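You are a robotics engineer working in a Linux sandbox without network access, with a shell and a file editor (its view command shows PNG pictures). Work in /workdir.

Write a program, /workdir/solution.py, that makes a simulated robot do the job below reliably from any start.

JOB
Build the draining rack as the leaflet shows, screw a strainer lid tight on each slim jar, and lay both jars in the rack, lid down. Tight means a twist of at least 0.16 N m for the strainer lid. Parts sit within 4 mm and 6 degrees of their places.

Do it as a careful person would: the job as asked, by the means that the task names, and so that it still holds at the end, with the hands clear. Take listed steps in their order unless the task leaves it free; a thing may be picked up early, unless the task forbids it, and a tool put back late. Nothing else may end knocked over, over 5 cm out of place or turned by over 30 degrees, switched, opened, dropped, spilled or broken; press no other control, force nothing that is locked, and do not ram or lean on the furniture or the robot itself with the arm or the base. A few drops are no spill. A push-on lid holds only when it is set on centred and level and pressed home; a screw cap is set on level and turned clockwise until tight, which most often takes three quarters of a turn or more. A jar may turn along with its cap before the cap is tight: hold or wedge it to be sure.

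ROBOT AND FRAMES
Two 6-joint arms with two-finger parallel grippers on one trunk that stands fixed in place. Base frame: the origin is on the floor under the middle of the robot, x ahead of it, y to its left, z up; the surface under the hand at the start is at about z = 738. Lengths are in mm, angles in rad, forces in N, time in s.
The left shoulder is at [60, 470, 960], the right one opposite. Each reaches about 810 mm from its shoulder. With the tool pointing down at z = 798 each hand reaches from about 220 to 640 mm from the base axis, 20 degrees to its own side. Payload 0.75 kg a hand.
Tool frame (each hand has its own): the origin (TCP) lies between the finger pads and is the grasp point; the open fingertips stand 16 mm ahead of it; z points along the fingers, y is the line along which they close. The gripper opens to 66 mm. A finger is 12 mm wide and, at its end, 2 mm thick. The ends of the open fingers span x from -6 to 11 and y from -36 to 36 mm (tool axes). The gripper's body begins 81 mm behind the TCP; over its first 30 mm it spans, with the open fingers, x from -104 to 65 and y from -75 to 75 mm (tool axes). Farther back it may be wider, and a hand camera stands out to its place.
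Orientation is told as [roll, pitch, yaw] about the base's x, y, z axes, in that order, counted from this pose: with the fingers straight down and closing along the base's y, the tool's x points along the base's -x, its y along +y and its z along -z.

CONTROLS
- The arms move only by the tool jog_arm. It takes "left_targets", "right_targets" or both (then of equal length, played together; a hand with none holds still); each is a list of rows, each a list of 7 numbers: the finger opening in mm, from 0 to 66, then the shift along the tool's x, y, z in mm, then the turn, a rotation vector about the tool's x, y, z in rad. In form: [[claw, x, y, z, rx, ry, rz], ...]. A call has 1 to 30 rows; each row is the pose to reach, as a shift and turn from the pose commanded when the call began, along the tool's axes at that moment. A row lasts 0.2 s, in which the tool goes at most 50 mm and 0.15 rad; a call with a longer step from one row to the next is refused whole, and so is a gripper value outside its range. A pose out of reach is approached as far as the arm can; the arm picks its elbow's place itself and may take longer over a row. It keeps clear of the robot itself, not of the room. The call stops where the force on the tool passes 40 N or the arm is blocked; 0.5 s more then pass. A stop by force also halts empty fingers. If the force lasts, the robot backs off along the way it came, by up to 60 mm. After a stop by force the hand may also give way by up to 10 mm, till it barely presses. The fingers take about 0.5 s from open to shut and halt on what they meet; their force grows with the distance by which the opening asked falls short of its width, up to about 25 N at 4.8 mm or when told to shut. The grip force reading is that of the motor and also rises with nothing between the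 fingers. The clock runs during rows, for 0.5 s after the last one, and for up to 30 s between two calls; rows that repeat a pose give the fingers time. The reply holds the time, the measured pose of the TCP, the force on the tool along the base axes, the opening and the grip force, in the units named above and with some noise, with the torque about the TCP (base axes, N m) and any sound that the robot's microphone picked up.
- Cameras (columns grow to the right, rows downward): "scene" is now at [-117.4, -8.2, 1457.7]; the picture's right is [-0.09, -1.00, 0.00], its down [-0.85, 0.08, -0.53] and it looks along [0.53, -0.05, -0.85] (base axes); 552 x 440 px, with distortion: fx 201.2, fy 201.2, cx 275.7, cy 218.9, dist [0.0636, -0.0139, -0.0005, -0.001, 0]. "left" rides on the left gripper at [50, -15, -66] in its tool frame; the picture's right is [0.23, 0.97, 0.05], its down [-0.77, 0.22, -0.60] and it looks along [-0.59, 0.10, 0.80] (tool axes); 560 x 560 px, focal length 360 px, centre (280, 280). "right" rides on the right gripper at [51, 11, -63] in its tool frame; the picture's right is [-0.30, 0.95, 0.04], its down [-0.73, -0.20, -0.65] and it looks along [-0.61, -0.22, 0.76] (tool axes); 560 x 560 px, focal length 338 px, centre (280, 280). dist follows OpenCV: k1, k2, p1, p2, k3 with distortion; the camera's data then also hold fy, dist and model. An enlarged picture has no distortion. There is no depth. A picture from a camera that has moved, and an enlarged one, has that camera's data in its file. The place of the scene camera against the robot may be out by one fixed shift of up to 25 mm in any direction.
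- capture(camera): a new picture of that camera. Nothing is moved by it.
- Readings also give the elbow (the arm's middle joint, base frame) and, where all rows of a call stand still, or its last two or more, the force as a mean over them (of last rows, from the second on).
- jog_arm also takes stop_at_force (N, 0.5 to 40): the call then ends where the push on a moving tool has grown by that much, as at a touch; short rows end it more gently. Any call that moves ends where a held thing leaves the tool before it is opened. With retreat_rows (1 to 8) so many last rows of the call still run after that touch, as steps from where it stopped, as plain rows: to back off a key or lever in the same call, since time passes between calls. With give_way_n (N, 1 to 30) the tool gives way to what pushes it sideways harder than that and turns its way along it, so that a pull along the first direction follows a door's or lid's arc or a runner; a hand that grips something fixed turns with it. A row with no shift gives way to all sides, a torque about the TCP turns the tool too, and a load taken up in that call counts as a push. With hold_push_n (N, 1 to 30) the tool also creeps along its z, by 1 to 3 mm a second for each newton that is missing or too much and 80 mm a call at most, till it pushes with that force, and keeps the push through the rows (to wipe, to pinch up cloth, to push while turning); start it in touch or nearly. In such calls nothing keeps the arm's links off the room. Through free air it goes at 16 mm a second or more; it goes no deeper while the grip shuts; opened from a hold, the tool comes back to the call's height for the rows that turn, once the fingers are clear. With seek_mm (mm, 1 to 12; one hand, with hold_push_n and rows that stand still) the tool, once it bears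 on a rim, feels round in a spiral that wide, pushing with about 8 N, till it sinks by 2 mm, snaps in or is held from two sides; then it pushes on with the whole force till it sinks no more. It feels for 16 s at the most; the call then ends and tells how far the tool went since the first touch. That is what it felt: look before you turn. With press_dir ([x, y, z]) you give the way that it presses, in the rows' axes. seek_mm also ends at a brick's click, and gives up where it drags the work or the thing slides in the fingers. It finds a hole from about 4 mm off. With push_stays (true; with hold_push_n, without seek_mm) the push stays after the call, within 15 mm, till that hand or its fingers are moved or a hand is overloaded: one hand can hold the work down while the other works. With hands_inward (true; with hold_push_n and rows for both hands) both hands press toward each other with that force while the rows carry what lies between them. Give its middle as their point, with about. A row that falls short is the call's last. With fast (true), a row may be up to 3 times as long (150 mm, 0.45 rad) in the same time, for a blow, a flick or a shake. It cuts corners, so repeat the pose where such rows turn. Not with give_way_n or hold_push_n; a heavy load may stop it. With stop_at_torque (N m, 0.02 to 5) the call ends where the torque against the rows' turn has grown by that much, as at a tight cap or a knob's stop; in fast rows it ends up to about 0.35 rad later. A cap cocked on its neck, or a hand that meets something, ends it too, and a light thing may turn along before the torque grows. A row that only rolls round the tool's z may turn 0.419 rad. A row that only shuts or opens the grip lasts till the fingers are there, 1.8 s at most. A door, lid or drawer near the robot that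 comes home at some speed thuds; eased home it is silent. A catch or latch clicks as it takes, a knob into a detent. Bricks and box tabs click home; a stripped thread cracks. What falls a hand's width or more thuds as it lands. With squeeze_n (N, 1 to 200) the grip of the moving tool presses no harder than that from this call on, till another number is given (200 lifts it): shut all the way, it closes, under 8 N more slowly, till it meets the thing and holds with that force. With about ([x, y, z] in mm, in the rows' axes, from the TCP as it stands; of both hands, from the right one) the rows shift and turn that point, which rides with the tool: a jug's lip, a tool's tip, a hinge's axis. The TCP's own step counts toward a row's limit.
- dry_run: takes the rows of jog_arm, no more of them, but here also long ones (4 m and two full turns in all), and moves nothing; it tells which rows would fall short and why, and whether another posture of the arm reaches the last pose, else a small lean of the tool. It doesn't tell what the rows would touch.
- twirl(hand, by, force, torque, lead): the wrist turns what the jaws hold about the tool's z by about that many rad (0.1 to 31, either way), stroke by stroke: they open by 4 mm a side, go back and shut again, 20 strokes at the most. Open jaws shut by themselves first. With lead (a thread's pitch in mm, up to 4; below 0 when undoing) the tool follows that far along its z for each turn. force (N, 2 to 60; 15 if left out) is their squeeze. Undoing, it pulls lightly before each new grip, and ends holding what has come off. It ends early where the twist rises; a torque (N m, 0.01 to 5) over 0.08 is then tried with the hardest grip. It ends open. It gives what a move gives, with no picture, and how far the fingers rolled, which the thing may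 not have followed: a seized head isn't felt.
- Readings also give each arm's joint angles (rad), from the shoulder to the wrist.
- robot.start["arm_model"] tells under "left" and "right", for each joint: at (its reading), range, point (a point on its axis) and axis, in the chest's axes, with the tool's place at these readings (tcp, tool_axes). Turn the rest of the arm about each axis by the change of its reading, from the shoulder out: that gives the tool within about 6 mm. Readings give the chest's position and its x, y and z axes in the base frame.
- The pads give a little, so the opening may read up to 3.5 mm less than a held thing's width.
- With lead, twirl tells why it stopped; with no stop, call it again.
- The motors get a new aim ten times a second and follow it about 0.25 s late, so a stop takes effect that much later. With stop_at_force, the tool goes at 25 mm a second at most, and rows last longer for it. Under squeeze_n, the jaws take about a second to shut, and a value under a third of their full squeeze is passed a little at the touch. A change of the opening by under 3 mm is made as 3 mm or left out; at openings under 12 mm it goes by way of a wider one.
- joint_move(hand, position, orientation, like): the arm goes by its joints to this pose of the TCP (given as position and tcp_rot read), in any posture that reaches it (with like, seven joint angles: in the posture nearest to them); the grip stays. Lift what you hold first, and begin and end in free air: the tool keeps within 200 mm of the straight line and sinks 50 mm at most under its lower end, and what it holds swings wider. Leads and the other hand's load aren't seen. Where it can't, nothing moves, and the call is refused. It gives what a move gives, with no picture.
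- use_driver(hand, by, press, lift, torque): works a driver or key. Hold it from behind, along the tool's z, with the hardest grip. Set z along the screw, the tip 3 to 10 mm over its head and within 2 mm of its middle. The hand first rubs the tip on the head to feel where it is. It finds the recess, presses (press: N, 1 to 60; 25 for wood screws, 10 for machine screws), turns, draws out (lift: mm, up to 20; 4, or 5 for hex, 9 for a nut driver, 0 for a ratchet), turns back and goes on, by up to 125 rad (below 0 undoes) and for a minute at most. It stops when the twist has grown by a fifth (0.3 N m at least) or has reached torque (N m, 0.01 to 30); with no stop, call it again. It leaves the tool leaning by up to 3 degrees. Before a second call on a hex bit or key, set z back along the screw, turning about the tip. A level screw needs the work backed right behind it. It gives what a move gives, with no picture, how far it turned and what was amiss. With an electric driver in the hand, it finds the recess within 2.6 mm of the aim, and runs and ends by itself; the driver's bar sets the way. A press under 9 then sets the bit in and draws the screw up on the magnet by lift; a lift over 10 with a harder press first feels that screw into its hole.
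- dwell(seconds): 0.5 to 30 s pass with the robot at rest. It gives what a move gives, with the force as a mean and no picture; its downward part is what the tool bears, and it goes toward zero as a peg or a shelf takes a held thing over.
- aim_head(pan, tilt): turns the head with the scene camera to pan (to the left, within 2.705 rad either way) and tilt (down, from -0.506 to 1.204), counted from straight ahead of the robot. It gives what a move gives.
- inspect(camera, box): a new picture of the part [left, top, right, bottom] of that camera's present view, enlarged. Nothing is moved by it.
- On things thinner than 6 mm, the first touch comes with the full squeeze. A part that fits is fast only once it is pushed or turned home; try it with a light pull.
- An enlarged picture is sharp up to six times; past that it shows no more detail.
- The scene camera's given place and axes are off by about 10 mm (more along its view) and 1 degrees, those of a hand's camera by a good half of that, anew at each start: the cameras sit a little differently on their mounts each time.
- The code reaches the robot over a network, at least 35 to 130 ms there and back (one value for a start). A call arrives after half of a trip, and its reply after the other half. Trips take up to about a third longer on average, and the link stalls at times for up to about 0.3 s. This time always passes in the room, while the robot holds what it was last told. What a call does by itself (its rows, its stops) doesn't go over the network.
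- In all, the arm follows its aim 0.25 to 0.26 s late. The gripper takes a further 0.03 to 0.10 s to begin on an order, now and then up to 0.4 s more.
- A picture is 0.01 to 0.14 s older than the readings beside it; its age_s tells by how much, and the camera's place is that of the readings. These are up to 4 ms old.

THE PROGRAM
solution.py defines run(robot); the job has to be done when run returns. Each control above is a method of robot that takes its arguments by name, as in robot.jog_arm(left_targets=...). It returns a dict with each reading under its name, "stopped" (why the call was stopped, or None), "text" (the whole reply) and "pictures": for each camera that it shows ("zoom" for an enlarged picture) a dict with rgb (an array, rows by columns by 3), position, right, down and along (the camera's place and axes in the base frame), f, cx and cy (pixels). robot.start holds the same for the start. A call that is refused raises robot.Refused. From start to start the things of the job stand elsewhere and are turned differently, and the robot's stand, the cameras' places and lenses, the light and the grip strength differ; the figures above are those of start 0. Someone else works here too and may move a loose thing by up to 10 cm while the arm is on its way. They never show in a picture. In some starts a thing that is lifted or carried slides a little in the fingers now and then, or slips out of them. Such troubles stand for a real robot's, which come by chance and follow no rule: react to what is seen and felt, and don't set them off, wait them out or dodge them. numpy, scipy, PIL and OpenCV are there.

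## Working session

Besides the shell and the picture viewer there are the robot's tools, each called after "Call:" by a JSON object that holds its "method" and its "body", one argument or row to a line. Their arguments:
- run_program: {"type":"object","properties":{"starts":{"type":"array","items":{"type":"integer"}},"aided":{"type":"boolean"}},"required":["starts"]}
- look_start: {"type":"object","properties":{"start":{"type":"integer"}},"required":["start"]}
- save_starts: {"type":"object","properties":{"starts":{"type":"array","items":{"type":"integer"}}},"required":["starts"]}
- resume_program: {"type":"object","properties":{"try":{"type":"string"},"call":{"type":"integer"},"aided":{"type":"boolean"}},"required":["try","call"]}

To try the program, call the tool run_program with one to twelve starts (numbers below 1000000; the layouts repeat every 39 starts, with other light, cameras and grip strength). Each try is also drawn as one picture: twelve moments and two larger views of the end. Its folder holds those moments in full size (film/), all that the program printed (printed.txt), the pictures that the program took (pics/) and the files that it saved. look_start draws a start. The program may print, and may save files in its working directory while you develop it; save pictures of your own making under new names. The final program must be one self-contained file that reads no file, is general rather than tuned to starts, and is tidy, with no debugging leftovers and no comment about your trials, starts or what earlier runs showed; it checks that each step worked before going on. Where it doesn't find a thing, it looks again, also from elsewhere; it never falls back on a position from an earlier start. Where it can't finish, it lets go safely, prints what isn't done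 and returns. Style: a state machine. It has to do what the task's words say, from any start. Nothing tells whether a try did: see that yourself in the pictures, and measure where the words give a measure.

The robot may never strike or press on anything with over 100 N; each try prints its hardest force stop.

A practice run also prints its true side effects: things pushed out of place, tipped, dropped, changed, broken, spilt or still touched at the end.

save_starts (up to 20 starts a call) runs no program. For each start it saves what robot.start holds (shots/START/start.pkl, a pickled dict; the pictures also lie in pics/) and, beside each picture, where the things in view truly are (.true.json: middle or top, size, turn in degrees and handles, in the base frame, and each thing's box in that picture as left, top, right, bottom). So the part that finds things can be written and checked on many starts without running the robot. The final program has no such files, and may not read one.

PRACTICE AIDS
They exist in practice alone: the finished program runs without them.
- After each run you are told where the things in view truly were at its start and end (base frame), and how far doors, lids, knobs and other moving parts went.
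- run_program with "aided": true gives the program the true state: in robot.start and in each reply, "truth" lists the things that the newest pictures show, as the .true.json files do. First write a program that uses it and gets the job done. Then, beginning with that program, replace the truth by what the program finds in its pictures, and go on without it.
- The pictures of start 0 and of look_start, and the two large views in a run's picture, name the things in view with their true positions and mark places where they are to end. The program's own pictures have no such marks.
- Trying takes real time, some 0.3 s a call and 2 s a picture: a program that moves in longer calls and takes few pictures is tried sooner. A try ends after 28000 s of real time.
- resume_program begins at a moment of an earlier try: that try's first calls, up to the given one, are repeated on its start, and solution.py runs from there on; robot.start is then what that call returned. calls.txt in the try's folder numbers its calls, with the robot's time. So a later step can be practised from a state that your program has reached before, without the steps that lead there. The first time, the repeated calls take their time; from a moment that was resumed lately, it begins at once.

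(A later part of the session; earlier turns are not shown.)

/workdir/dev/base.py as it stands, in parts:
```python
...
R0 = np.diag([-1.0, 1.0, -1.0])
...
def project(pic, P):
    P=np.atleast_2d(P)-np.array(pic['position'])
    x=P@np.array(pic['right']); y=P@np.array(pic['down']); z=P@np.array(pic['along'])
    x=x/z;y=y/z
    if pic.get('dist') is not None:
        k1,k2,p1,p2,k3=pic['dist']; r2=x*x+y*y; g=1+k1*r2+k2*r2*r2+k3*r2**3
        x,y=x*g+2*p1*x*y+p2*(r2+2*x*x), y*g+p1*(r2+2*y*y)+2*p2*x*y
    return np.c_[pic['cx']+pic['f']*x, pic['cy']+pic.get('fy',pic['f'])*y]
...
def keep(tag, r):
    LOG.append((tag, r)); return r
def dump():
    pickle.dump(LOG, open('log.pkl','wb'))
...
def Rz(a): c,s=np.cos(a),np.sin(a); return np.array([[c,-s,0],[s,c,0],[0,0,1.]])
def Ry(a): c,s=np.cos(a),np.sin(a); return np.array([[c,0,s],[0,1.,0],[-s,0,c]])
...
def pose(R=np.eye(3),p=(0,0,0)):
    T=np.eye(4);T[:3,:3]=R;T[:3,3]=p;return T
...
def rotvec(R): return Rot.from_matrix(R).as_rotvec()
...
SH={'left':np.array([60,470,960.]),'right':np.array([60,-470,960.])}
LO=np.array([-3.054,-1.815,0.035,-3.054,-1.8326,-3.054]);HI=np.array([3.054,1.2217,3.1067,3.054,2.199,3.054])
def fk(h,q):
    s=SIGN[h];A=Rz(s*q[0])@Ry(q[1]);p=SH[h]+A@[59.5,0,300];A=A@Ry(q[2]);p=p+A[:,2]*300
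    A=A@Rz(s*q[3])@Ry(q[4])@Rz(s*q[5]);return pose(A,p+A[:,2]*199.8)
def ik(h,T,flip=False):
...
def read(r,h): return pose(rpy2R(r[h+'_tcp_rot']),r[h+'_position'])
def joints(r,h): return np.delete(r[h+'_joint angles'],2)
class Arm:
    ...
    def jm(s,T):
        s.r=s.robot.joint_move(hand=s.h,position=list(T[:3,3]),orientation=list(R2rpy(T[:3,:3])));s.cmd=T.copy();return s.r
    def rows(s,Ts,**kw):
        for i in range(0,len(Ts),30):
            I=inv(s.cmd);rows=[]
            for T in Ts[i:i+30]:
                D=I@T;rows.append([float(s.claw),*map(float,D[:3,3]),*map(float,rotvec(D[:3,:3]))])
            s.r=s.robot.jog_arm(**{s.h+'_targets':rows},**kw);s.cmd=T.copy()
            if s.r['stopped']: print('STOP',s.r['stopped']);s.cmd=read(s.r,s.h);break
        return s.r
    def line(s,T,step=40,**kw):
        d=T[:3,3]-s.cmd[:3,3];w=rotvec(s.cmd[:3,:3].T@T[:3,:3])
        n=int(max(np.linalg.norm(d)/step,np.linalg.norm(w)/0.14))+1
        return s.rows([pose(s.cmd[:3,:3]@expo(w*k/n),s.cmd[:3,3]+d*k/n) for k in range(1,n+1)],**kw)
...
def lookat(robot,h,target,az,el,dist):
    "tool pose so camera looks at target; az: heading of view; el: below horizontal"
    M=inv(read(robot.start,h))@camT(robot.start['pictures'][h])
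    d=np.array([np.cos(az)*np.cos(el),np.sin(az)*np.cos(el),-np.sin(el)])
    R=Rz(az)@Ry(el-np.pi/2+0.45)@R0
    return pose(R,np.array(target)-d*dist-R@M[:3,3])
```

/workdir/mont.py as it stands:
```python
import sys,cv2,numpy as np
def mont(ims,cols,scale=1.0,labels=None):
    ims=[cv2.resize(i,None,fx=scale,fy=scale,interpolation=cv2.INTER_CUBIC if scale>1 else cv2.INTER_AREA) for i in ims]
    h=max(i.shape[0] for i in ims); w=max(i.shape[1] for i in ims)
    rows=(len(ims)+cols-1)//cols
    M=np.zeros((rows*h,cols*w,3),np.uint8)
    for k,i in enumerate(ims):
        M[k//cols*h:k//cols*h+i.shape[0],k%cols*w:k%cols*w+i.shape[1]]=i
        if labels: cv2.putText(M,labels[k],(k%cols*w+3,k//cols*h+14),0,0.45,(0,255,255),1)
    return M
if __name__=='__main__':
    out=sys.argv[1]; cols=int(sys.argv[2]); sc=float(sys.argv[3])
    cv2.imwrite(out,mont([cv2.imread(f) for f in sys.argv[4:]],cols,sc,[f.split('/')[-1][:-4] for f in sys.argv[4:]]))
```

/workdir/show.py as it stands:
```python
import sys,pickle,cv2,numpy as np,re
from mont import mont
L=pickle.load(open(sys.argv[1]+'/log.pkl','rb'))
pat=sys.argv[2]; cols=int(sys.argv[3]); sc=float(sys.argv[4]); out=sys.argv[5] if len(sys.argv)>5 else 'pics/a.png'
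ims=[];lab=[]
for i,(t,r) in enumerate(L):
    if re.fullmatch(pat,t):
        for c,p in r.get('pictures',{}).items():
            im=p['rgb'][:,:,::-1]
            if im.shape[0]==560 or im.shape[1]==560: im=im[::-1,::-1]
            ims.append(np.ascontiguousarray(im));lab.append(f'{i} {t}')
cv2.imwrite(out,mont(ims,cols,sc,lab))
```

View /workdir/pics/a.png

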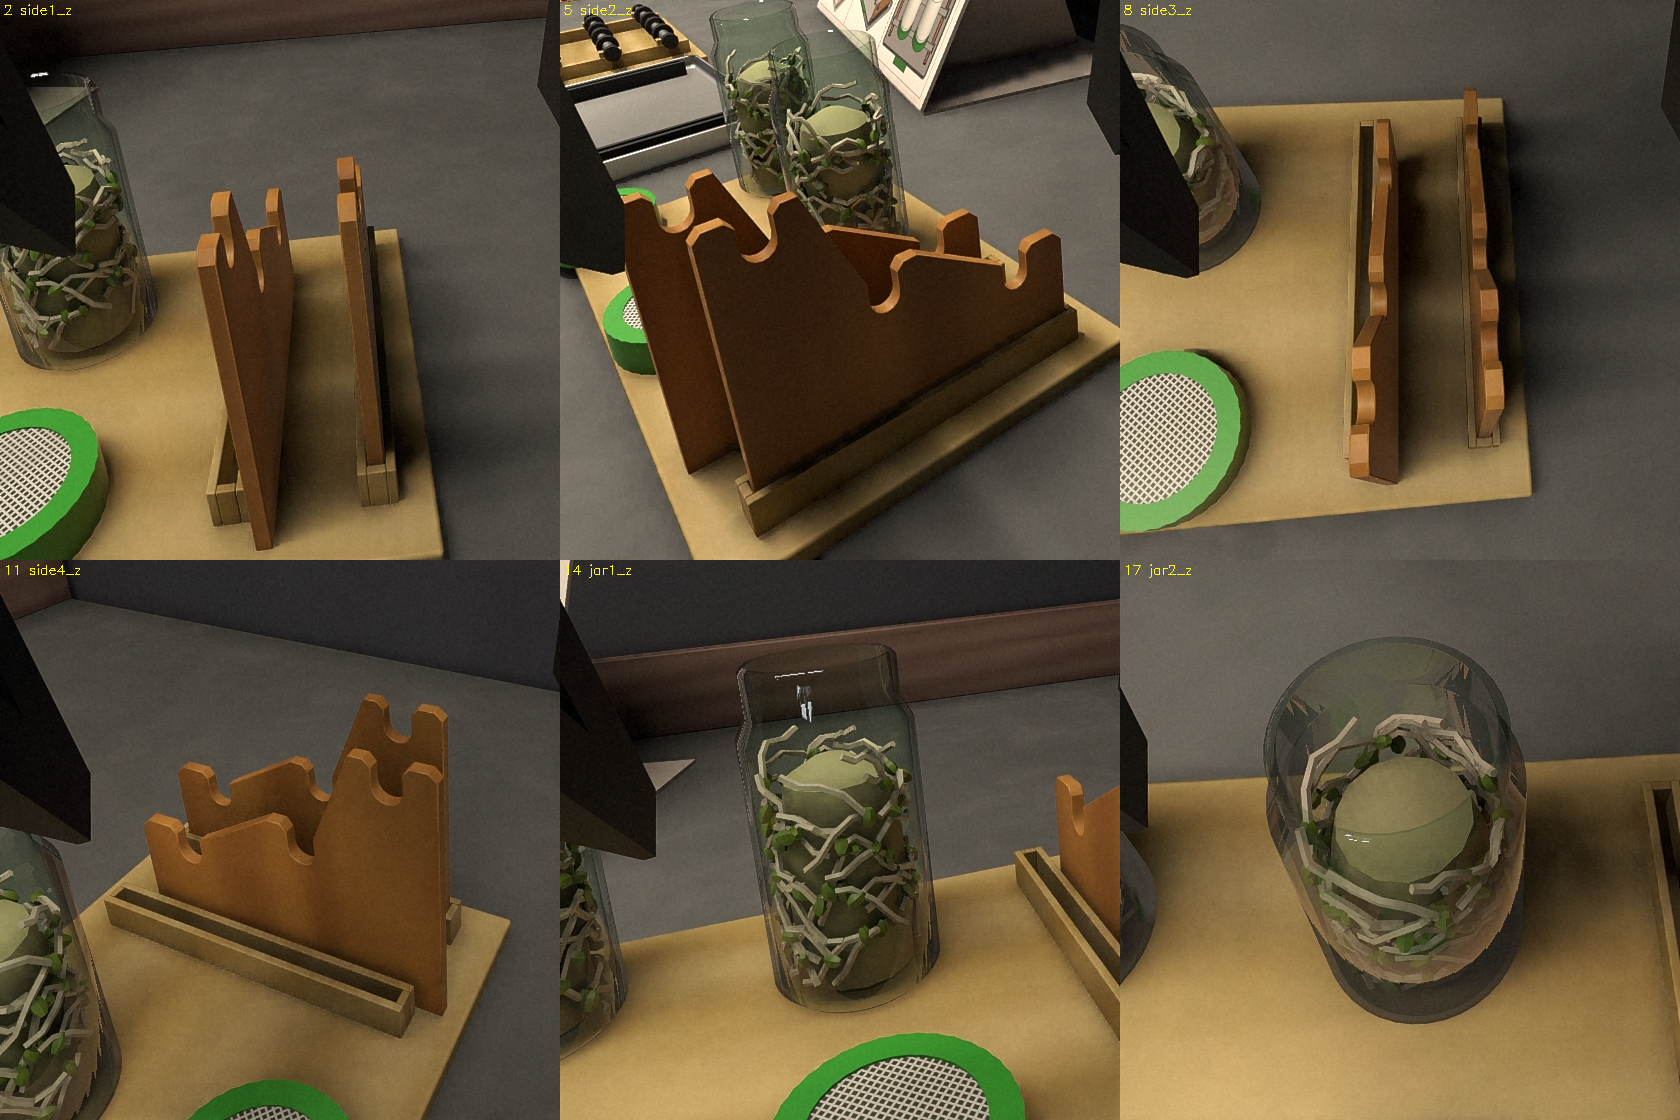

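View /workdir/pics/b.png

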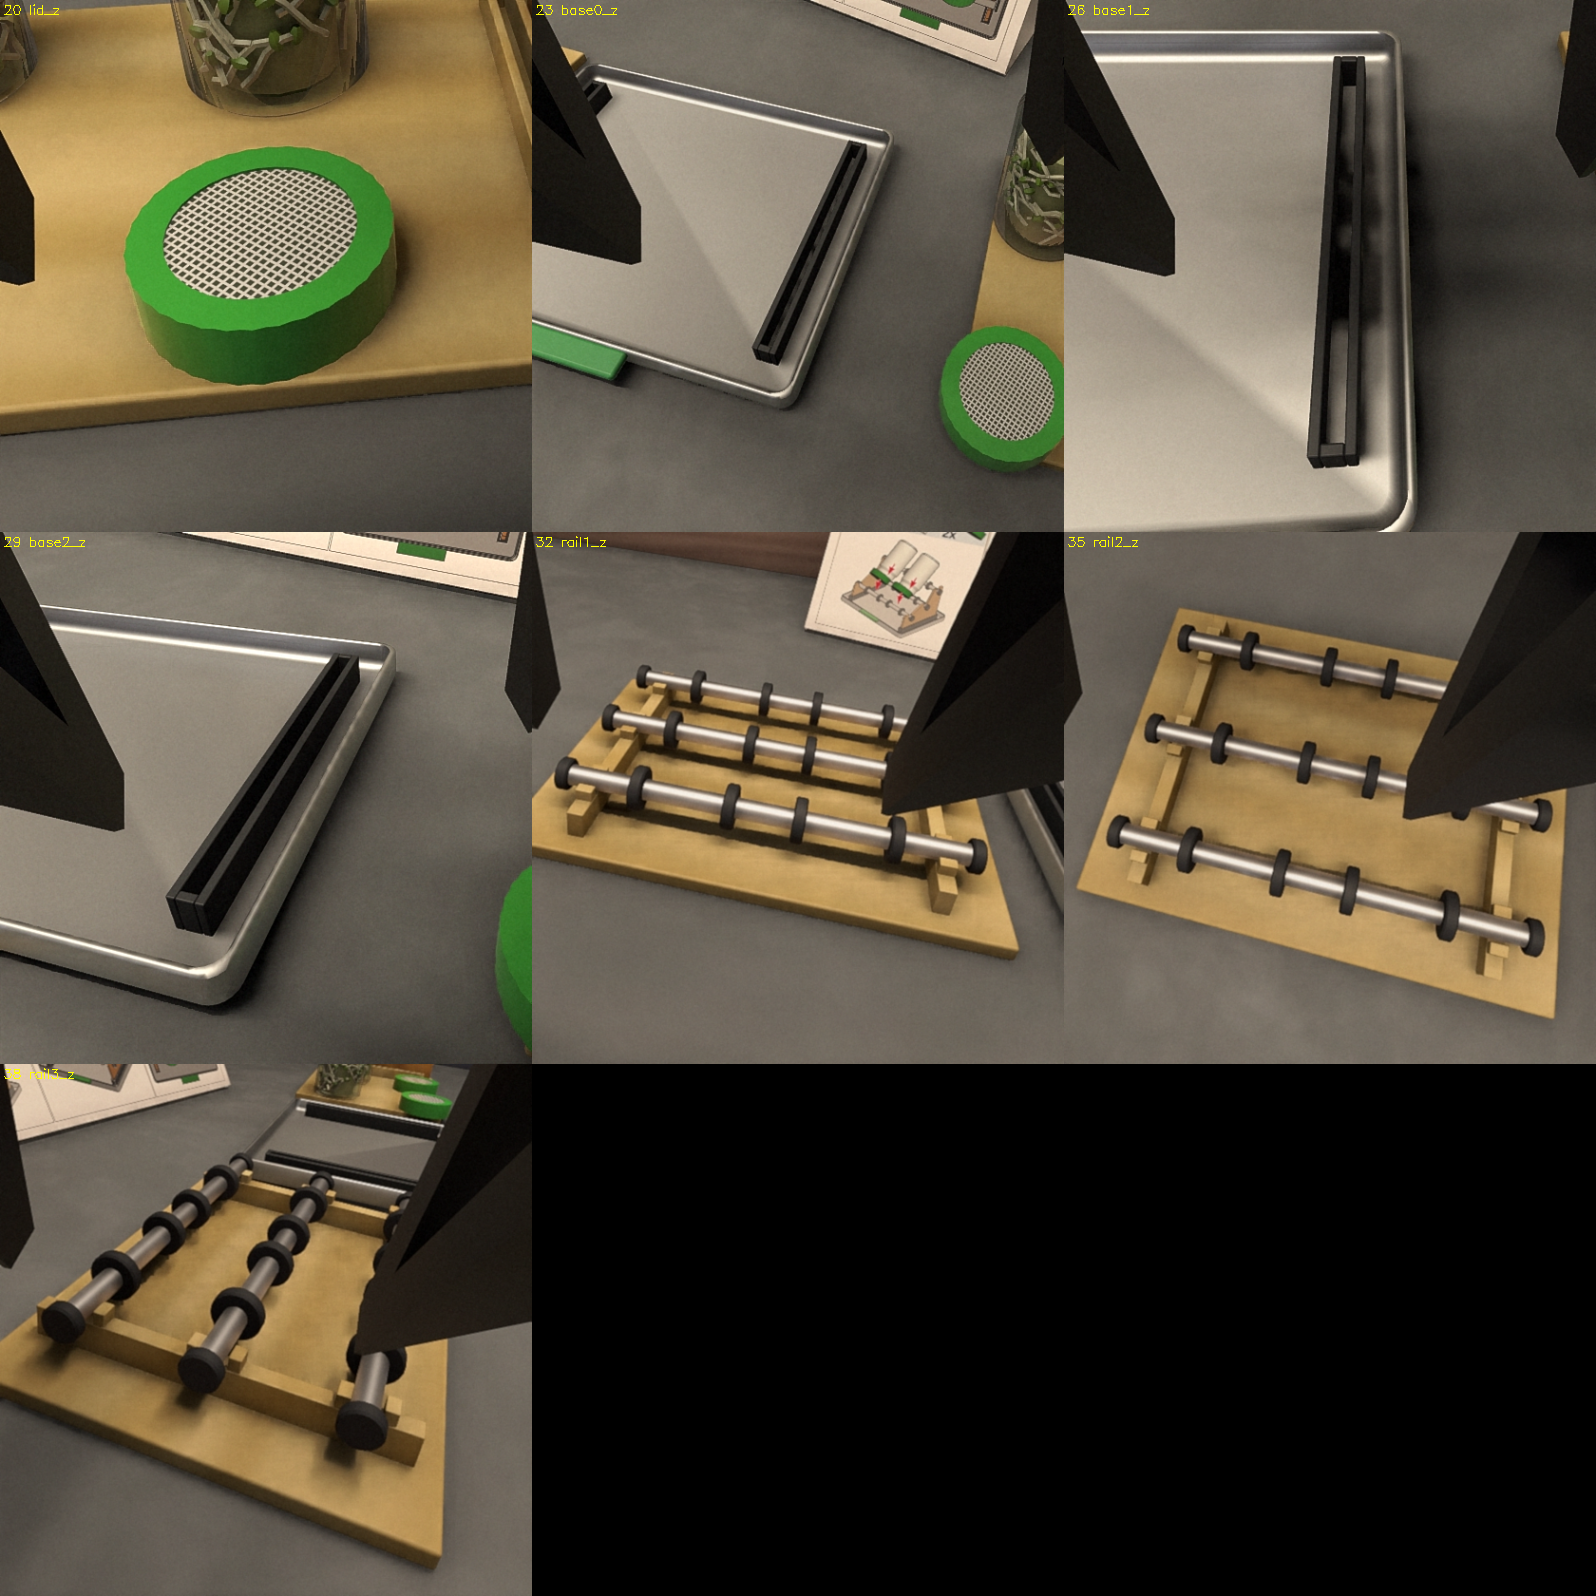

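View /workdir/pics/c.png

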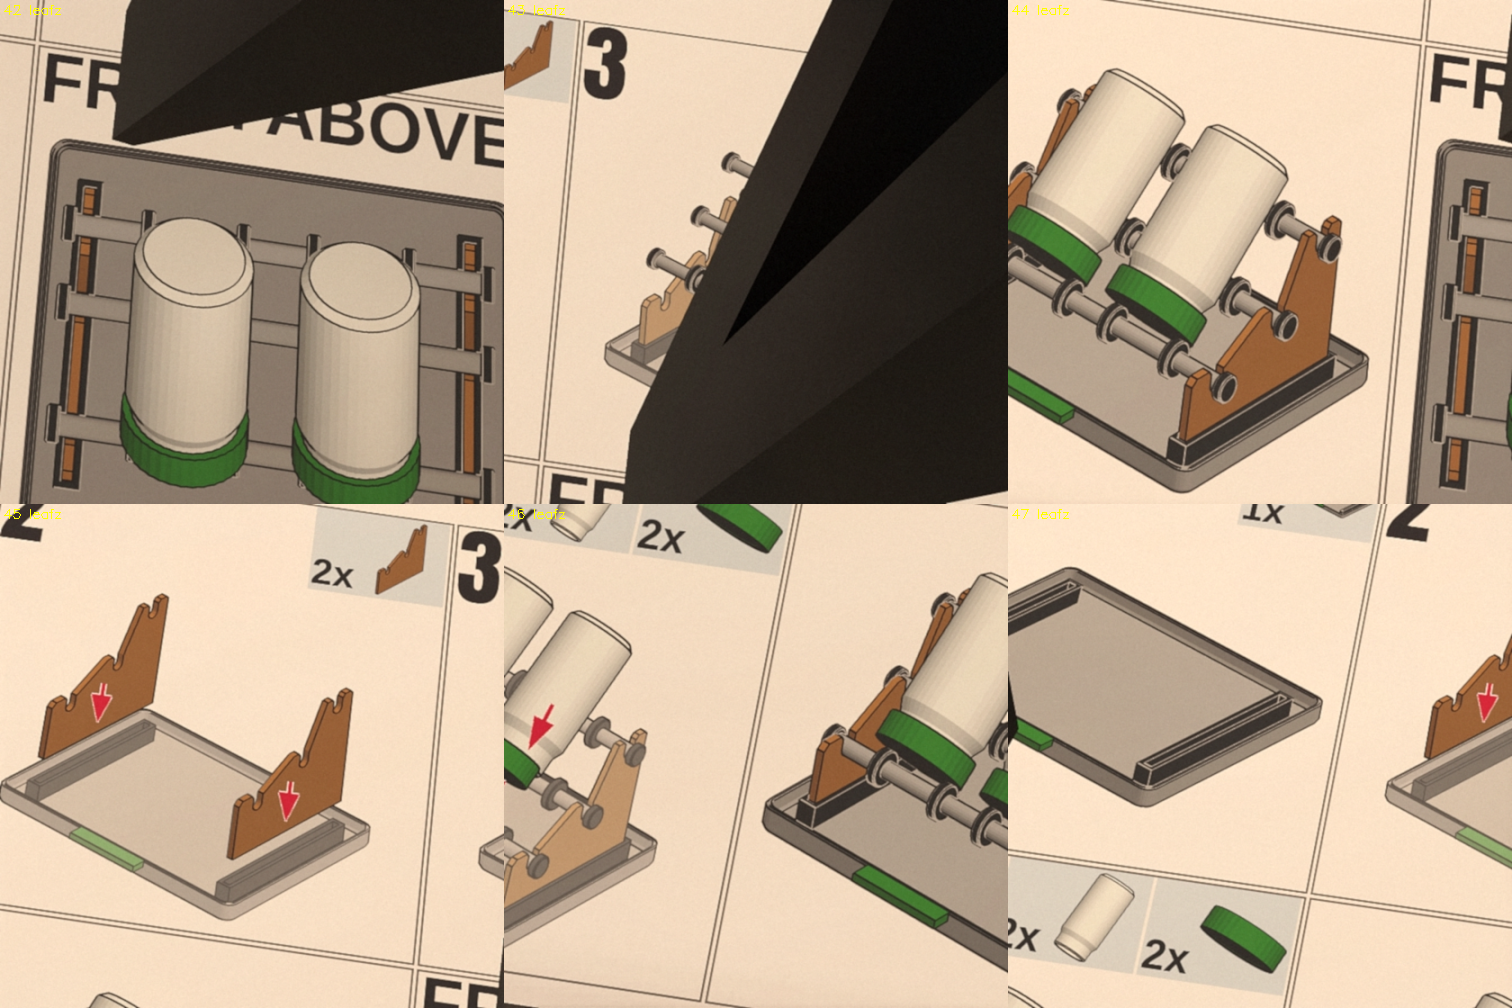

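```bash
cd /workdir; cat > dev/e3.py <<'E'
def run(robot):
    L=Arm(robot,'left');R=Arm(robot,'right')
    L.jm(pose(R0,[250,330,1050]));R.jm(pose(R0,[300,-200,950]))
    robot.aim_head(pan=0,tilt=0.85)
    T=pose(Rz(0.7)@R0,[380,-100,850]);R.line(T)
    def rep(tag):
        q=joints(R.r,'right');print(tag,np.array(R.r['right_position'])-R.cmd[:3,3],rotvec(read(R.r,'right')[:3,:3]@R.cmd[:3,:3].T),q-ik('right',R.cmd),R.r['right_force'],R.r['right_torque'], (ik('right',read(R.r,'right'))-q)*1000)
    rep('at')
    for k in range(3):
        R.r=robot.dwell(seconds=1.0);rep('dwell')
    for ax in range(3):
        for d in [1]*8+[-1]*10:
            T=R.cmd.copy();T[ax,3]+=d;R.line(T);rep(f'{ax} {d} {R.r["right_position"]}')
    R.claw=0
    R.line(pose(Rz(0.7)@R0,[475,-60,850]))
    r=R.line(pose(Rz(0.7)@R0,[475,-60,750]),step=5,stop_at_force=8);print(r['text'])
    keep('s',robot.inspect(camera='scene',box=[230,170,330,250]))
    keep('s',robot.capture(camera='right'))
    T=R.cmd.copy();T[2,3]+=3;R.line(T);rep('up')
    T=R.cmd.copy();T[0,3]-=160;r=R.line(T,step=10);print(r['text'])
    keep('s',robot.inspect(camera='scene',box=[200,170,360,300]))
    T=R.cmd.copy();T[2,3]+=100;R.line(T);rep('up')
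    dump()
E
cat dev/base.py dev/e3.py > solution.py
```

```text
(no output)
```

Call:
{"method": "run_program", "body": {
  "starts": [0],
  "aided": true
}}

```text
start 0: the program ran to its end; ended at 64 s after 69 calls; force stops 0; side effects: none; picture: runs/005_start0/film.png
truly, at the start (base frame, mm): rack base middle [529.0, -7.0, 748.0], turned -89.0 degrees; rack rail middle [496.0, 246.0, 765.0], turned -2.0 degrees; rack rail middle [551.0, 244.0, 765.0], turned -2.0 degrees; rack rail middle [606.0, 242.0, 765.0], turned -2.0 degrees; rack side middle [546.0, -400.0, 797.0], turned 92.0 degrees; slim jar middle [590.0, -212.0, 800.0], turned -135.0 degrees; rack side middle [560.0, -434.0, 797.0], turned 92.0 degrees; slim jar middle [588.0, -316.0, 800.0], turned -58.0 degrees; strainer lid middle [486.0, -209.0, 754.0], turned -109.0 degrees; strainer lid middle [500.0, -322.0, 754.0], turned -127.0 degrees; jar board middle [555.0, -320.0, 749.0], turned -88.0 degrees; rail board middle [551.0, 244.0, 752.0], turned -92.0 degrees
truly, at the end (base frame, mm): rack base middle [434.0, -33.0, 748.0], turned -116.0 degrees; rack rail middle [496.0, 246.0, 765.0], turned -2.0 degrees; rack rail middle [551.0, 244.0, 765.0], turned -2.0 degrees; rack rail middle [606.0, 242.0, 765.0], turned -2.0 degrees; rack side middle [546.0, -400.0, 797.0], turned 92.0 degrees; slim jar middle [590.0, -212.0, 800.0], turned -135.0 degrees; rack side middle [560.0, -434.0, 797.0], turned 92.0 degrees; slim jar middle [588.0, -316.0, 800.0], turned -58.0 degrees; strainer lid middle [486.0, -209.0, 754.0], turned -109.0 degrees; strainer lid middle [500.0, -322.0, 754.0], turned -127.0 degrees; jar board middle [555.0, -320.0, 749.0],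 turned -88.0 degrees; rail board middle [551.0, 244.0, 752.0], turned -92.0 degrees
 4.5, 0.6] [-0.12, 0.07, 0.02] [-0.557 -1.712  0.895 -1.379 -1.107 -0.017]
2 -1 [375.4, -105.0, 838.4] [-2.6 -3.  -9.6] [-0.021  0.017  0.003] [ 0.001  0.02   0.002  0.     0.007 -0.003] [2.9, 3.0, 0.0] [-0.17, 0.07, 0.05] [-0.454 -0.718  0.225 -1.008 -1.454  0.921]
STOP stopped in row 20 (right hand): the force on the tool changed by as much as was asked; the commanded pose now lies on the row's line, as far along as the tool got
t: 57.7
left_position: [250.0, 329.4, 1046.2]
left_tcp_rot: [0.007, 0.012, -0.003]
left_force: [0.7, -0.1, 0.5]
left_torque: [0.14, 0.07, 0.05]
left_gripper_width: 66.0
left_grip_force: 0.0
left_joint angles: [0.635, -0.394, 0.0, 2.011, 0.002, 1.541, 0.632]
left_elbow: [12.0, 506.0, 1260.1]
right_position: [472.2, -62.3, 760.4]
right_tcp_rot: [0.0, 0.014, 0.698]
right_force: [1.9, 0.8, 4.6]
right_torque: [0.04, -0.06, -0.01]
right_gripper_width: 0.0
right_grip_force: 18.8
right_joint angles: [0.78, 1.1, 0.0, 0.75, 0.002, 1.306, 0.08]
right_elbow: [268.9, -263.0, 1043.0]
right joints allow a turn about the tool's z of: [2.967, -3.142]
chest position: [-0.1, 0.0, 960.0]
chest axes: [[1.0, 0.0, 0.0001], [0.0, 1.0, 0.0], [-0.0001, 0.0, 1.0]]
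head pan, tilt: [0.0, 0.848]
stopped in row 20 (right hand): the force on the tool changed by as much as was asked; the commanded pose now lies on the row's line, as far along as the tool got
up [-2.1 -1.8 -1.5] [-0.01   0.012  0.001] [ 0.     0.006 -0.007  0.001  0.017 -0.001] [-4.6, -4.6, -0.2] [0.08, -0.09, -0.03] [-0.583 -0.63   1.991  0.484 -0.865 -0.223]
t: 62.5
left_position: [250.0, 329.4, 1046.2]
left_tcp_rot: [0.007, 0.012, -0.003]
left_force: [0.4, -0.6, 0.8]
left_torque: [0.08, 0.1, -0.03]
left_gripper_width: 66.0
left_grip_force: 0.1
left_joint angles: [0.635, -0.394, 0.0, 2.011, 0.002, 1.541, 0.632]
left_elbow: [12.0, 506.0, 1260.1]
right_position: [341.3, -77.4, 769.9]
right_tcp_rot: [-0.016, 0.003, 0.66]
right_force: [10.0, 3.1, 3.1]
right_torque: [-0.16, 0.08, 0.14]
right_gripper_width: 0.0
right_grip_force: 18.4
right_joint angles: [0.955, 0.717, 0.0, 1.484, -0.017, 0.948, 0.304]
right_elbow: [200.0, -271.9, 1147.0]
right joints allow a turn about the tool's z of: [2.618, -3.316]
chest position: [0.1, 0.0, 960.0]
chest axes: [[1.0, 0.0, -0.0001], [0.0, 1.0, 0.0], [0.0001, 0.0, 1.0]]
head pan, tilt: [0.0, 0.848]
up [ -3.   -2.3 -10.3] [-0.029  0.012  0.004] [ 0.004  0.023 -0.005 -0.005  0.012  0.001] [0.2, 0.6, -2.7] [0.1, -0.05, 0.02] [ 0.714  0.037  2.514 -0.199 -1.688  1.5  ]
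```

```bash
cd /workdir; head -58 runs/005_start0/printed.txt | cut -c1-140; python3 show.py runs/005_start0 's' 3 0.9
```

```text
at [-2.  -3.4 -6.5] [-0.015  0.012 -0.002] [-0.001  0.01   0.006 -0.002  0.005  0.001] [-4.4, -4.7, 0.0] [0.08, -0.13, 0.01] [-0.34   0.084 
dwell [-1.3 -2.5 -6.2] [-0.014  0.01  -0.002] [-0.001  0.014  0.001  0.     0.005 -0.001] [-4.8, -4.6, 0.3] [0.05, -0.13, 0.01] [-0.088 -2.0
dwell [-1.3 -2.5 -6.2] [-0.014  0.01  -0.002] [-0.001  0.014  0.001  0.     0.005 -0.001] [-4.1, -6.3, -0.1] [0.05, -0.17, -0.01] [-0.088 -2
dwell [-1.3 -2.5 -6.2] [-0.014  0.01  -0.002] [-0.001  0.014  0.001  0.     0.005 -0.001] [-3.5, -5.7, -0.4] [0.1, -0.09, 0.04] [-0.088 -2.0
0 1 [378.7, -102.5, 844.0] [-2.3 -2.5 -6. ] [-0.015  0.013  0.   ] [ 0.001  0.012  0.004  0.     0.005 -0.001] [-4.3, -5.4, 0.3] [0.08, -0.1
0 1 [379.0, -102.2, 843.3] [-3.  -2.2 -6.7] [-0.015  0.013  0.002] [0.002 0.01  0.006 0.    0.004 0.   ] [-4.4, -5.5, 0.3] [0.07, -0.11, -0.
0 1 [379.0, -102.1, 843.3] [-4.  -2.1 -6.7] [-0.015  0.013  0.002] [0.004 0.008 0.008 0.    0.002 0.002] [-3.6, -4.0, 0.7] [0.07, -0.09, 0.0
0 1 [379.8, -102.3, 843.3] [-4.2 -2.3 -6.7] [-0.014  0.01   0.003] [0.003 0.008 0.011 0.    0.    0.   ] [-4.6, -4.3, 1.6] [0.1, -0.12, -0.0
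0 1 [380.8, -102.4, 843.7] [-4.2 -2.4 -6.3] [-0.014  0.01   0.003] [ 0.003  0.006  0.01   0.     0.002 -0.   ] [-4.8, -5.3, 0.5] [0.1, -0.13
0 1 [381.7, -102.3, 843.1] [-4.3 -2.3 -6.9] [-0.014  0.01   0.003] [ 0.003  0.008  0.011  0.     0.    -0.001] [-4.4, -5.5, 0.1] [0.07, -0.1
0 1 [383.3, -102.2, 842.6] [-3.7 -2.2 -7.4] [-0.014  0.01   0.002] [ 0.003  0.009  0.01   0.     0.    -0.   ] [-4.9, -4.9, 0.6] [0.06, -0.1
0 1 [384.6, -101.6, 842.9] [-3.4 -1.6 -7.1] [-0.015  0.013  0.002] [ 0.003  0.012  0.005  0.     0.003 -0.   ] [-4.6, -5.4, 0.8] [0.1, -0.13
0 -1 [384.6, -101.5, 842.9] [-2.4 -1.5 -7.1] [-0.015  0.013  0.002] [ 0.001  0.014  0.001  0.     0.004 -0.002] [-2.8, -3.1, 0.5] [0.04, -0.
0 -1 [384.6, -101.5, 842.9] [-1.4 -1.5 -7.1] [-0.015  0.013  0.002] [-0.001  0.016 -0.003  0.     0.006 -0.004] [0.5, 0.5, 1.3] [-0.03, 0.03
0 -1 [384.1, -102.4, 841.5] [-0.9 -2.4 -8.5] [-0.016  0.014  0.002] [-0.002  0.018 -0.002  0.     0.006 -0.005] [2.5, 3.4, 0.6] [-0.09, 0.06
0 -1 [383.2, -103.2, 840.7] [-0.8 -3.2 -9.3] [-0.019  0.016  0.002] [-0.004  0.02  -0.003  0.     0.007 -0.007] [3.1, 3.9, -1.1] [-0.11, 0.0
0 -1 [382.1, -103.1, 839.8] [ -0.9  -3.1 -10.2] [-0.021  0.017  0.001] [-0.003  0.022 -0.004  0.     0.007 -0.005] [2.9, 2.7, 0.1] [-0.1, 0.
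0 -1 [380.5, -103.2, 838.8] [ -1.5  -3.2 -11.2] [-0.022  0.018  0.004] [-0.002  0.024 -0.003  0.     0.009 -0.007] [3.8, 5.1, 0.8] [-0.14, 0
0 -1 [380.0, -104.1, 837.1] [ -1.   -4.1 -12.9] [-0.024  0.02   0.003] [-0.003  0.027 -0.001  0.     0.005 -0.008] [3.6, 4.2, 0.1] [-0.13, 0
0 -1 [378.9, -104.4, 836.3] [ -1.1  -4.4 -13.7] [-0.025  0.022  0.002] [-0.005  0.029 -0.001  0.     0.005 -0.008] [3.9, 4.6, -0.9] [-0.09, 
0 -1 [377.7, -105.0, 835.1] [ -1.3  -5.  -14.9] [-0.026  0.024  0.001] [-0.004  0.031 -0.001  0.     0.007 -0.007] [4.9, 4.8, -1.9] [-0.11, 
0 -1 [376.3, -104.2, 834.7] [ -1.7  -4.2 -15.3] [-0.029  0.024  0.003] [-0.004  0.033 -0.004  0.     0.006 -0.007] [5.5, 5.0, -1.1] [-0.16, 
1 1 [375.8, -103.8, 834.7] [ -2.2  -4.8 -15.3] [-0.029  0.024  0.003] [-0.003  0.03   0.001  0.     0.005 -0.007] [2.3, 3.6, -2.0] [-0.04, -
1 1 [375.8, -103.8, 834.7] [ -2.2  -5.8 -15.3] [-0.029  0.024  0.003] [-0.004  0.028  0.005  0.     0.003 -0.008] [1.7, 1.8, -1.9] [-0.04, -
1 1 [375.8, -103.8, 834.7] [ -2.2  -6.8 -15.3] [-0.029  0.024  0.003] [-0.006  0.026  0.009  0.     0.001 -0.01 ] [0.7, 2.6, -1.9] [-0.08, 0
1 1 [375.2, -102.4, 835.1] [ -2.8  -6.4 -14.9] [-0.026  0.023  0.003] [-0.004  0.023  0.013  0.    -0.001 -0.007] [-1.9, -2.6, -2.3] [0.1, -
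1 1 [375.7, -101.6, 836.3] [ -2.3  -6.6 -13.7] [-0.026  0.023  0.003] [-0.005  0.021  0.013  0.     0.001 -0.008] [-1.5, -3.3, -1.9] [0.04, 
1 1 [376.2, -100.8, 837.2] [ -1.8  -6.8 -12.8] [-0.023  0.02   0.003] [-0.007  0.018  0.014  0.    -0.001 -0.008] [-2.7, -2.7, -1.8] [0.09, 
1 1 [376.5, -100.1, 838.2] [ -1.5  -7.1 -11.8] [-0.022  0.018  0.003] [-0.006  0.016  0.013  0.    -0.    -0.009] [-3.2, -3.3, -0.9] [0.11, 
1 1 [375.8, -98.8, 838.8] [ -2.2  -6.8 -11.2] [-0.022  0.018  0.003] [-0.005  0.013  0.017  0.    -0.002 -0.009] [-2.2, -4.1, -1.4] [0.13, -
1 -1 [376.0, -98.6, 839.3] [ -2.   -5.6 -10.7] [-0.022  0.018  0.003] [-0.004  0.016  0.012  0.     0.002 -0.008] [-2.7, -4.1, -0.3] [0.07, 
1 -1 [376.0, -98.6, 839.3] [ -2.   -4.6 -10.7] [-0.022  0.018  0.003] [-0.003  0.018  0.007  0.     0.004 -0.007] [-3.8, -3.8, -1.3] [0.12, 
1 -1 [376.0, -98.6, 839.3] [ -2.   -3.6 -10.7] [-0.022  0.018  0.003] [-0.001  0.021  0.003  0.     0.006 -0.005] [0.7, -0.6, 0.0] [-0.08, -
1 -1 [376.0, -98.6, 839.3] [ -2.   -2.6 -10.7] [-0.022  0.018  0.003] [-0.     0.023 -0.001  0.     0.008 -0.004] [2.1, 2.5, -0.6] [-0.14, 0
1 -1 [375.8, -98.7, 838.9] [ -2.2  -1.7 -11.1] [-0.022  0.018  0.003] [ 0.001  0.026 -0.006  0.     0.008 -0.003] [3.9, 4.2, 0.9] [-0.15, 0.
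1 -1 [375.6, -99.0, 838.3] [ -2.4  -1.  -11.7] [-0.022  0.018  0.003] [ 0.003  0.028 -0.007  0.     0.009 -0.001] [3.9, 3.7, -0.3] [-0.14, 0
1 -1 [374.2, -101.0, 835.8] [ -3.8  -2.  -14.2] [-0.027  0.021  0.003] [ 0.004  0.03  -0.002  0.     0.007 -0.   ] [3.7, 4.9, -2.3] [-0.11, 
1 -1 [373.1, -102.0, 834.0] [ -4.9  -2.  -16. ] [-0.029  0.024  0.003] [ 0.005  0.033 -0.002  0.     0.005  0.001] [5.0, 5.6, -1.1] [-0.16, 
1 -1 [372.9, -103.3, 832.9] [ -5.1  -2.3 -17.1] [-0.031  0.026  0.002] [ 0.005  0.035 -0.001  0.     0.007  0.003] [5.6, 6.0, -1.8] [-0.16, 
1 -1 [373.8, -104.1, 832.9] [ -4.2  -2.1 -17.1] [-0.031  0.026  0.002] [ 0.004  0.038 -0.005  0.     0.007  0.001] [5.2, 6.5, -2.1] [-0.15, 
2 1 [373.3, -104.1, 833.6] [ -4.7  -2.1 -17.4] [-0.03   0.025  0.003] [ 0.004  0.036 -0.002  0.     0.005  0.001] [5.3, 7.2, -2.1] [-0.09, 0
2 1 [374.3, -104.7, 834.6] [ -3.7  -2.7 -17.4] [-0.029  0.024  0.004] [ 0.002  0.035 -0.001  0.     0.002 -0.001] [2.9, 3.8, -3.1] [0.07, -0
2 1 [374.3, -104.8, 836.0] [ -3.7  -2.8 -17. ] [-0.028  0.022  0.003] [ 0.002  0.035 -0.     0.     0.002 -0.001] [3.5, 4.9, -3.1] [0.09, -0
2 1 [374.3, -104.8, 836.0] [ -3.7  -2.8 -18. ] [-0.028  0.022  0.003] [ 0.002  0.036  0.001  0.    -0.001 -0.001] [4.4, 4.8, -2.5] [0.11, -0
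2 1 [374.0, -105.3, 836.6] [ -4.   -3.3 -18.4] [-0.03   0.025  0.003] [ 0.002  0.037  0.002  0.    -0.    -0.001] [3.7, 3.8, -3.0] [0.06, -0
2 1 [373.3, -105.8, 837.5] [ -4.7  -3.8 -18.5] [-0.032  0.028  0.003] [ 0.002  0.036  0.003  0.     0.002 -0.001] [0.6, 2.0, -3.2] [0.1, -0.
2 1 [373.7, -105.7, 838.7] [ -4.3  -3.7 -18.3] [-0.031  0.025  0.003] [ 0.002  0.036  0.004  0.    -0.001 -0.001] [2.2, 3.5, -3.6] [0.09, -0
2 1 [373.1, -106.2, 838.9] [ -4.9  -4.2 -19.1] [-0.032  0.028  0.003] [ 0.002  0.035  0.005  0.     0.001 -0.001] [2.0, 2.6, -2.8] [0.08, -0
2 -1 [373.4, -105.9, 839.9] [ -4.6  -3.9 -17.1] [-0.031  0.026  0.003] [ 0.002  0.033  0.004  0.     0.003 -0.001] [3.1, 4.2, -1.3] [-0.06, 
2 -1 [374.1, -106.5, 840.2] [ -3.9  -4.5 -15.8] [-0.031  0.026  0.003] [ 0.001  0.031  0.003  0.     0.006 -0.003] [1.8, 2.9, -1.7] [-0.09, 
2 -1 [374.3, -106.3, 840.2] [ -3.7  -4.3 -14.8] [-0.031  0.025  0.003] [ 0.001  0.03   0.002  0.     0.009 -0.003] [2.2, 3.2, -2.6] [-0.16, 
2 -1 [374.5, -106.0, 840.2] [ -3.5  -4.  -13.8] [-0.029  0.024  0.003] [ 0.001  0.028  0.001  0.     0.009 -0.003] [0.4, 0.7, -1.2] [-0.11, 
2 -1 [375.2, -105.2, 840.1] [ -2.8  -3.2 -12.9] [-0.024  0.02   0.003] [ 0.001  0.027 -0.     0.     0.005 -0.003] [1.8, 2.8, -1.0] [-0.11, 
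2 -1 [375.2, -105.1, 840.1] [ -2.8  -3.1 -11.9] [-0.024  0.02   0.003] [ 0.001  0.025 -0.001  0.     0.007 -0.003] [1.6, 2.9, -0.2] [-0.13, 
2 -1 [375.5, -104.8, 839.8] [ -2.5  -2.8 -11.2] [-0.022  0.018  0.004] [ 0.001  0.024 -0.     0.     0.007 -0.003] [3.0, 3.3, -1.4] [-0.11, 
2 -1 [375.8, -104.7, 839.8] [ -2.2  -2.7 -10.2] [-0.021  0.017  0.003] [ 0.001  0.023 -0.001  0.     0.007 -0.003] [3.4, 3.0, 0.8] [-0.15, 0
2 -1 [375.9, -104.6, 839.5] [-2.1 -2.6 -9.5] [-0.019  0.015  0.004] [ 0.001  0.021 -0.     0.     0.006 -0.003] [3.6, 4.5, 0.6] [-0.12, 0.07
2 -1 [375.4, -105.0, 838.4] [-2.6 -3.  -9.6] [-0.021  0.017  0.003] [ 0.001  0.02   0.002  0.     0.007 -0.003] [2.9, 3.0, 0.0] [-0.17, 0.07
```

View /workdir/pics/a.png

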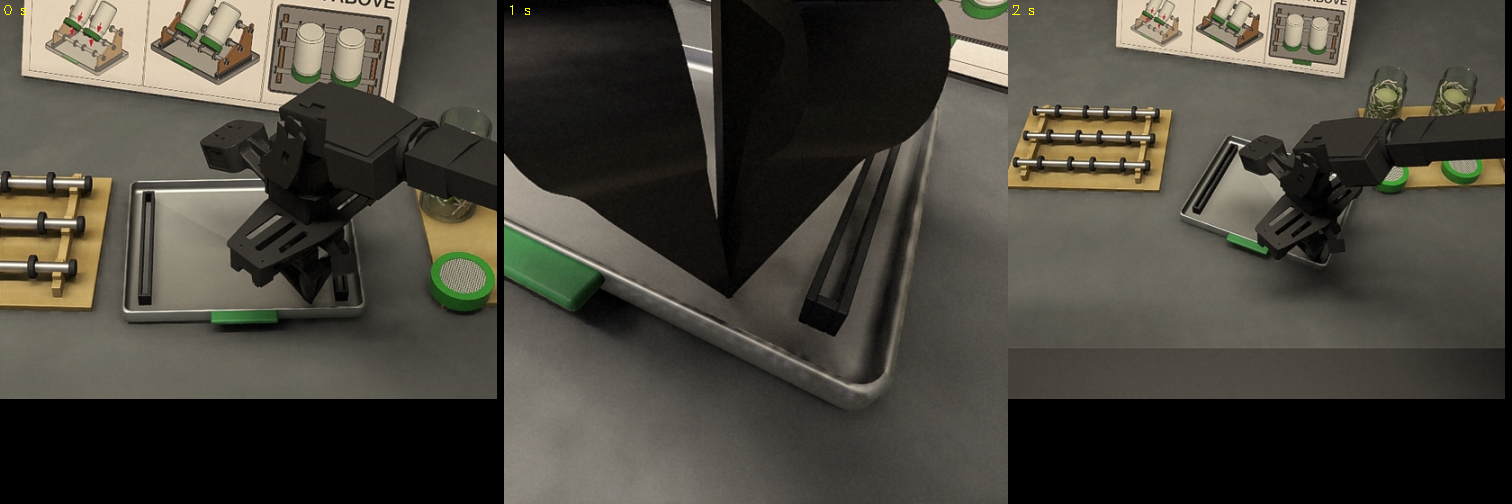

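```bash
cd /workdir; cat > dev/e4.py <<'E'
def run(robot):
    L=Arm(robot,'left');R=Arm(robot,'right')
    L.jm(pose(R0,[250,330,1050]));R.jm(pose(R0,[250,-400,1050]))
    robot.aim_head(pan=0,tilt=0.85)
    sc=keep('scene',robot.capture(camera='scene'));tr=sc['truth'];sc=sc['pictures']['scene']
    b=[t for t in tr if t['name']=='rack base'][0];c=np.array(b['centre']);tz=b['foot_top_z'][0]
    def zs(tag,p,h=46):
        u,v=project(sc,p)[0];keep(tag,robot.inspect(camera='scene',box=[u-h,v-h*0.8,u+h,v+h*0.8]))
    zs('sbase',c)
    rng=np.random.default_rng(1)
    for A in (L,R):
        n=0
        while n<22:
            az0=np.arctan2(*(c-SH[A.h])[[1,0]])
            T=lookat(robot,A.h,c+[rng.normal()*10,rng.normal()*10,0],az0+rng.uniform(-1.3,1.3),np.radians(rng.uniform(35,85)),rng.uniform(230,380))
            T=T@pose(Ry(-0.3)@Rz(rng.uniform(-.3,.3)))
            q=ik(A.h,T)
            if q is None or (q<LO+.1).any() or (q>HI-.1).any() or q[4]<0.35 or T[2,3]<tz+170 or T[0,3]>600 or abs(q[3])>1.5: continue
            n+=1
            q0=ik(A.h,A.cmd);N=int(max(abs(q-q0))/0.06)+2
            A.rows([fk(A.h,q0+(q-q0)*k/N) for k in list(range(1,N+1))+[N,N]])
            r=robot.capture(camera=A.h);r['state']=A.r;r['cmd']=A.cmd;keep('cal_'+A.h,r)
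        A.jm(pose(R0,[250,330 if A is L else -400,1050]))
    R.line(pose(Rz(0.3)@R0,[330,-60,900]));zs('grip',[330,-60,980],70)
    L.line(lookat(robot,'left',[330,-60,960],-np.pi/2,0.1,400));keep('grip',robot.capture(camera='left'))
    R.line(pose(Rz(0)@R0,[330,-60,900]));r=keep('gripz',robot.inspect(camera='left',box=[130,130,430,430]));r['state']=R.r
    R.line(pose(Rz(np.pi/2)@R0,[330,-60,900]));r=keep('gripz',robot.inspect(camera='left',box=[130,130,430,430]));r['state']=R.r
    L.line(pose(R0,[250,330,1050]))
    R.line(pose(Rz(np.pi/2)@R0,[260,-160,950]));keep('edge',robot.capture(camera='right'))
    R.line(pose(Rz(2.6)@R0,[330,-160,900]));keep('edge',robot.capture(camera='right'))
    dump()
E
cat dev/base.py dev/e4.py > solution.py;  python3 mont.py pics/b.png 4 0.75 shots/{0,1,2,3,4,5,6,7,8,9,10,11}/pics/000_scene.png
```

```text
(no output)
```

Call:
{"method": "run_program", "body": {
  "starts": [2,7,4],
  "aided": true
}}

```text
start 2: the program ran to its end; ended at 327 s after 127 calls; force stops 0; side effects: none; picture: runs/006_start2/film.png
truly, at the start (base frame, mm): rack base middle [437.0, -12.0, 743.0], turned 85.0 degrees; rack rail middle [453.0, 250.0, 760.0], turned -1.0 degrees; rack rail middle [508.0, 249.0, 760.0], turned -1.0 degrees; rack rail middle [563.0, 248.0, 760.0], turned 179.0 degrees; rack side middle [526.0, -356.0, 792.0], turned 95.0 degrees; slim jar middle [572.0, -197.0, 795.0], turned -105.0 degrees; rack side middle [523.0, -402.0, 792.0], turned -86.0 degrees; slim jar middle [554.0, -288.0, 795.0], turned -18.0 degrees; strainer lid middle [473.0, -232.0, 749.0], turned 76.0 degrees; strainer lid middle [478.0, -314.0, 749.0], turned -3.0 degrees; jar board middle [521.0, -303.0, 744.0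], turned -91.0 degrees; rail board middle [507.0, 249.0, 747.0], turned -91.0 degrees
truly, at the end (base frame, mm): rack base middle [437.0, -12.0, 743.0], turned 85.0 degrees; rack rail middle [453.0, 250.0, 760.0], turned -1.0 degrees; rack rail middle [508.0, 249.0, 760.0], turned -1.0 degrees; rack rail middle [563.0, 248.0, 760.0], turned 179.0 degrees; rack side middle [526.0, -356.0, 792.0], turned 95.0 degrees; slim jar middle [572.0, -197.0, 795.0], turned -105.0 degrees; rack side middle [523.0, -402.0, 792.0], turned -86.0 degrees; slim jar middle [554.0, -288.0, 795.0], turned -18.0 degrees; strainer lid middle [473.0, -232.0, 749.0], turned 76.0 degrees; strainer lid middle [478.0, -314.0, 749.0], turned -3.0 degrees; jar board middle [521.0, -303.0, 744.0], turned -91.0 degrees; rail board middle [507.0, 249.0, 747.0], turned -91.0 degrees

start 7: the program ran to its end; ended at 309 s after 123 calls; force stops 0; side effects: none; picture: runs/006_start7/film.png
truly, at the start (base frame, mm): rack base middle [424.0, -46.0, 744.0], turned 180.0 degrees; rack rail middle [510.0, 239.0, 761.0], turned 2.0 degrees; rack rail middle [565.0, 240.0, 761.0], turned 2.0 degrees; rack rail middle [620.0, 242.0, 761.0], turned 2.0 degrees; rack side middle [551.0, -389.0, 794.0], turned 90.0 degrees; slim jar middle [604.0, -214.0, 796.0], turned -103.0 degrees; rack side middle [551.0, -434.0, 794.0], turned 90.0 degrees; slim jar middle [589.0, -305.0, 796.0], turned -4.0 degrees; strainer lid middle [505.0, -247.0, 750.0], turned -131.0 degrees; strainer lid middle [513.0, -332.0, 750.0], turned 21.0 degrees; jar board middle [551.0, -319.0, 745.0], turned -90.0 degrees
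truly, at the end (base frame, mm): rack base middle [424.0, -46.0, 744.0], turned 180.0 degrees; rack rail middle [510.0, 239.0, 761.0], turned 2.0 degrees; rack rail middle [565.0, 240.0, 761.0], turned 2.0 degrees; rack rail middle [620.0, 242.0, 761.0], turned 2.0 degrees; rack side middle [551.0, -389.0, 794.0], turned 90.0 degrees; slim jar middle [604.0, -214.0, 796.0], turned -103.0 degrees; rack side middle [551.0, -434.0, 794.0], turned 90.0 degrees; slim jar middle [589.0, -305.0, 796.0], turned -4.0 degrees; strainer lid middle [505.0, -247.0, 750.0], turned -131.0 degrees; strainer lid middle [513.0, -332.0, 750.0], turned 21.0 degrees; jar board middle [551.0, -319.0, 745.0], turned -90.0 degrees

start 4: the program ran to its end; ended at 289 s after 124 calls; force stops 0; side effects: none; picture: runs/006_start4/film.png
truly, at the start (base frame, mm): rack base middle [450.0, -3.0, 760.0], turned -77.0 degrees; rack rail middle [392.0, 263.0, 777.0], turned 9.0 degrees; rack rail middle [446.0, 271.0, 777.0], turned 9.0 degrees; rack rail middle [500.0, 280.0, 777.0], turned 9.0 degrees; rack side middle [503.0, -384.0, 809.0], turned 83.0 degrees; slim jar middle [549.0, -211.0, 812.0], turned 126.0 degrees; rack side middle [485.0, -400.0, 809.0], turned 82.0 degrees; slim jar middle [528.0, -321.0, 812.0], turned -70.0 degrees; strainer lid middle [478.0, -197.0, 766.0], turned 53.0 degrees; strainer lid middle [466.0, -289.0, 766.0], turned -106.0 degrees; jar board middle [506.0, -300.0, 761.0], turned -97.0 degrees; rail board middle [445.0, 271.0, 764.0], turned -81.0 degrees
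truly, at the end (base frame, mm): rack base middle [450.0, -3.0, 760.0], turned -77.0 degrees; rack rail middle [392.0, 263.0, 777.0], turned 9.0 degrees; rack rail middle [446.0, 271.0, 777.0], turned 9.0 degrees; rack rail middle [500.0, 280.0, 777.0], turned 9.0 degrees; rack side middle [503.0, -384.0, 809.0], turned 83.0 degrees; slim jar middle [549.0, -211.0, 812.0], turned 126.0 degrees; rack side middle [485.0, -400.0, 809.0], turned 82.0 degrees; slim jar middle [528.0, -321.0, 812.0], turned -70.0 degrees; strainer lid middle [478.0, -197.0, 766.0], turned 53.0 degrees; strainer lid middle [466.0, -289.0, 766.0], turned -106.0 degrees; jar board middle [506.0, -300.0, 761.0], turned -97.0 degrees; rail board middle [445.0, 271.0, 764.0], turned -81.0 degrees
```

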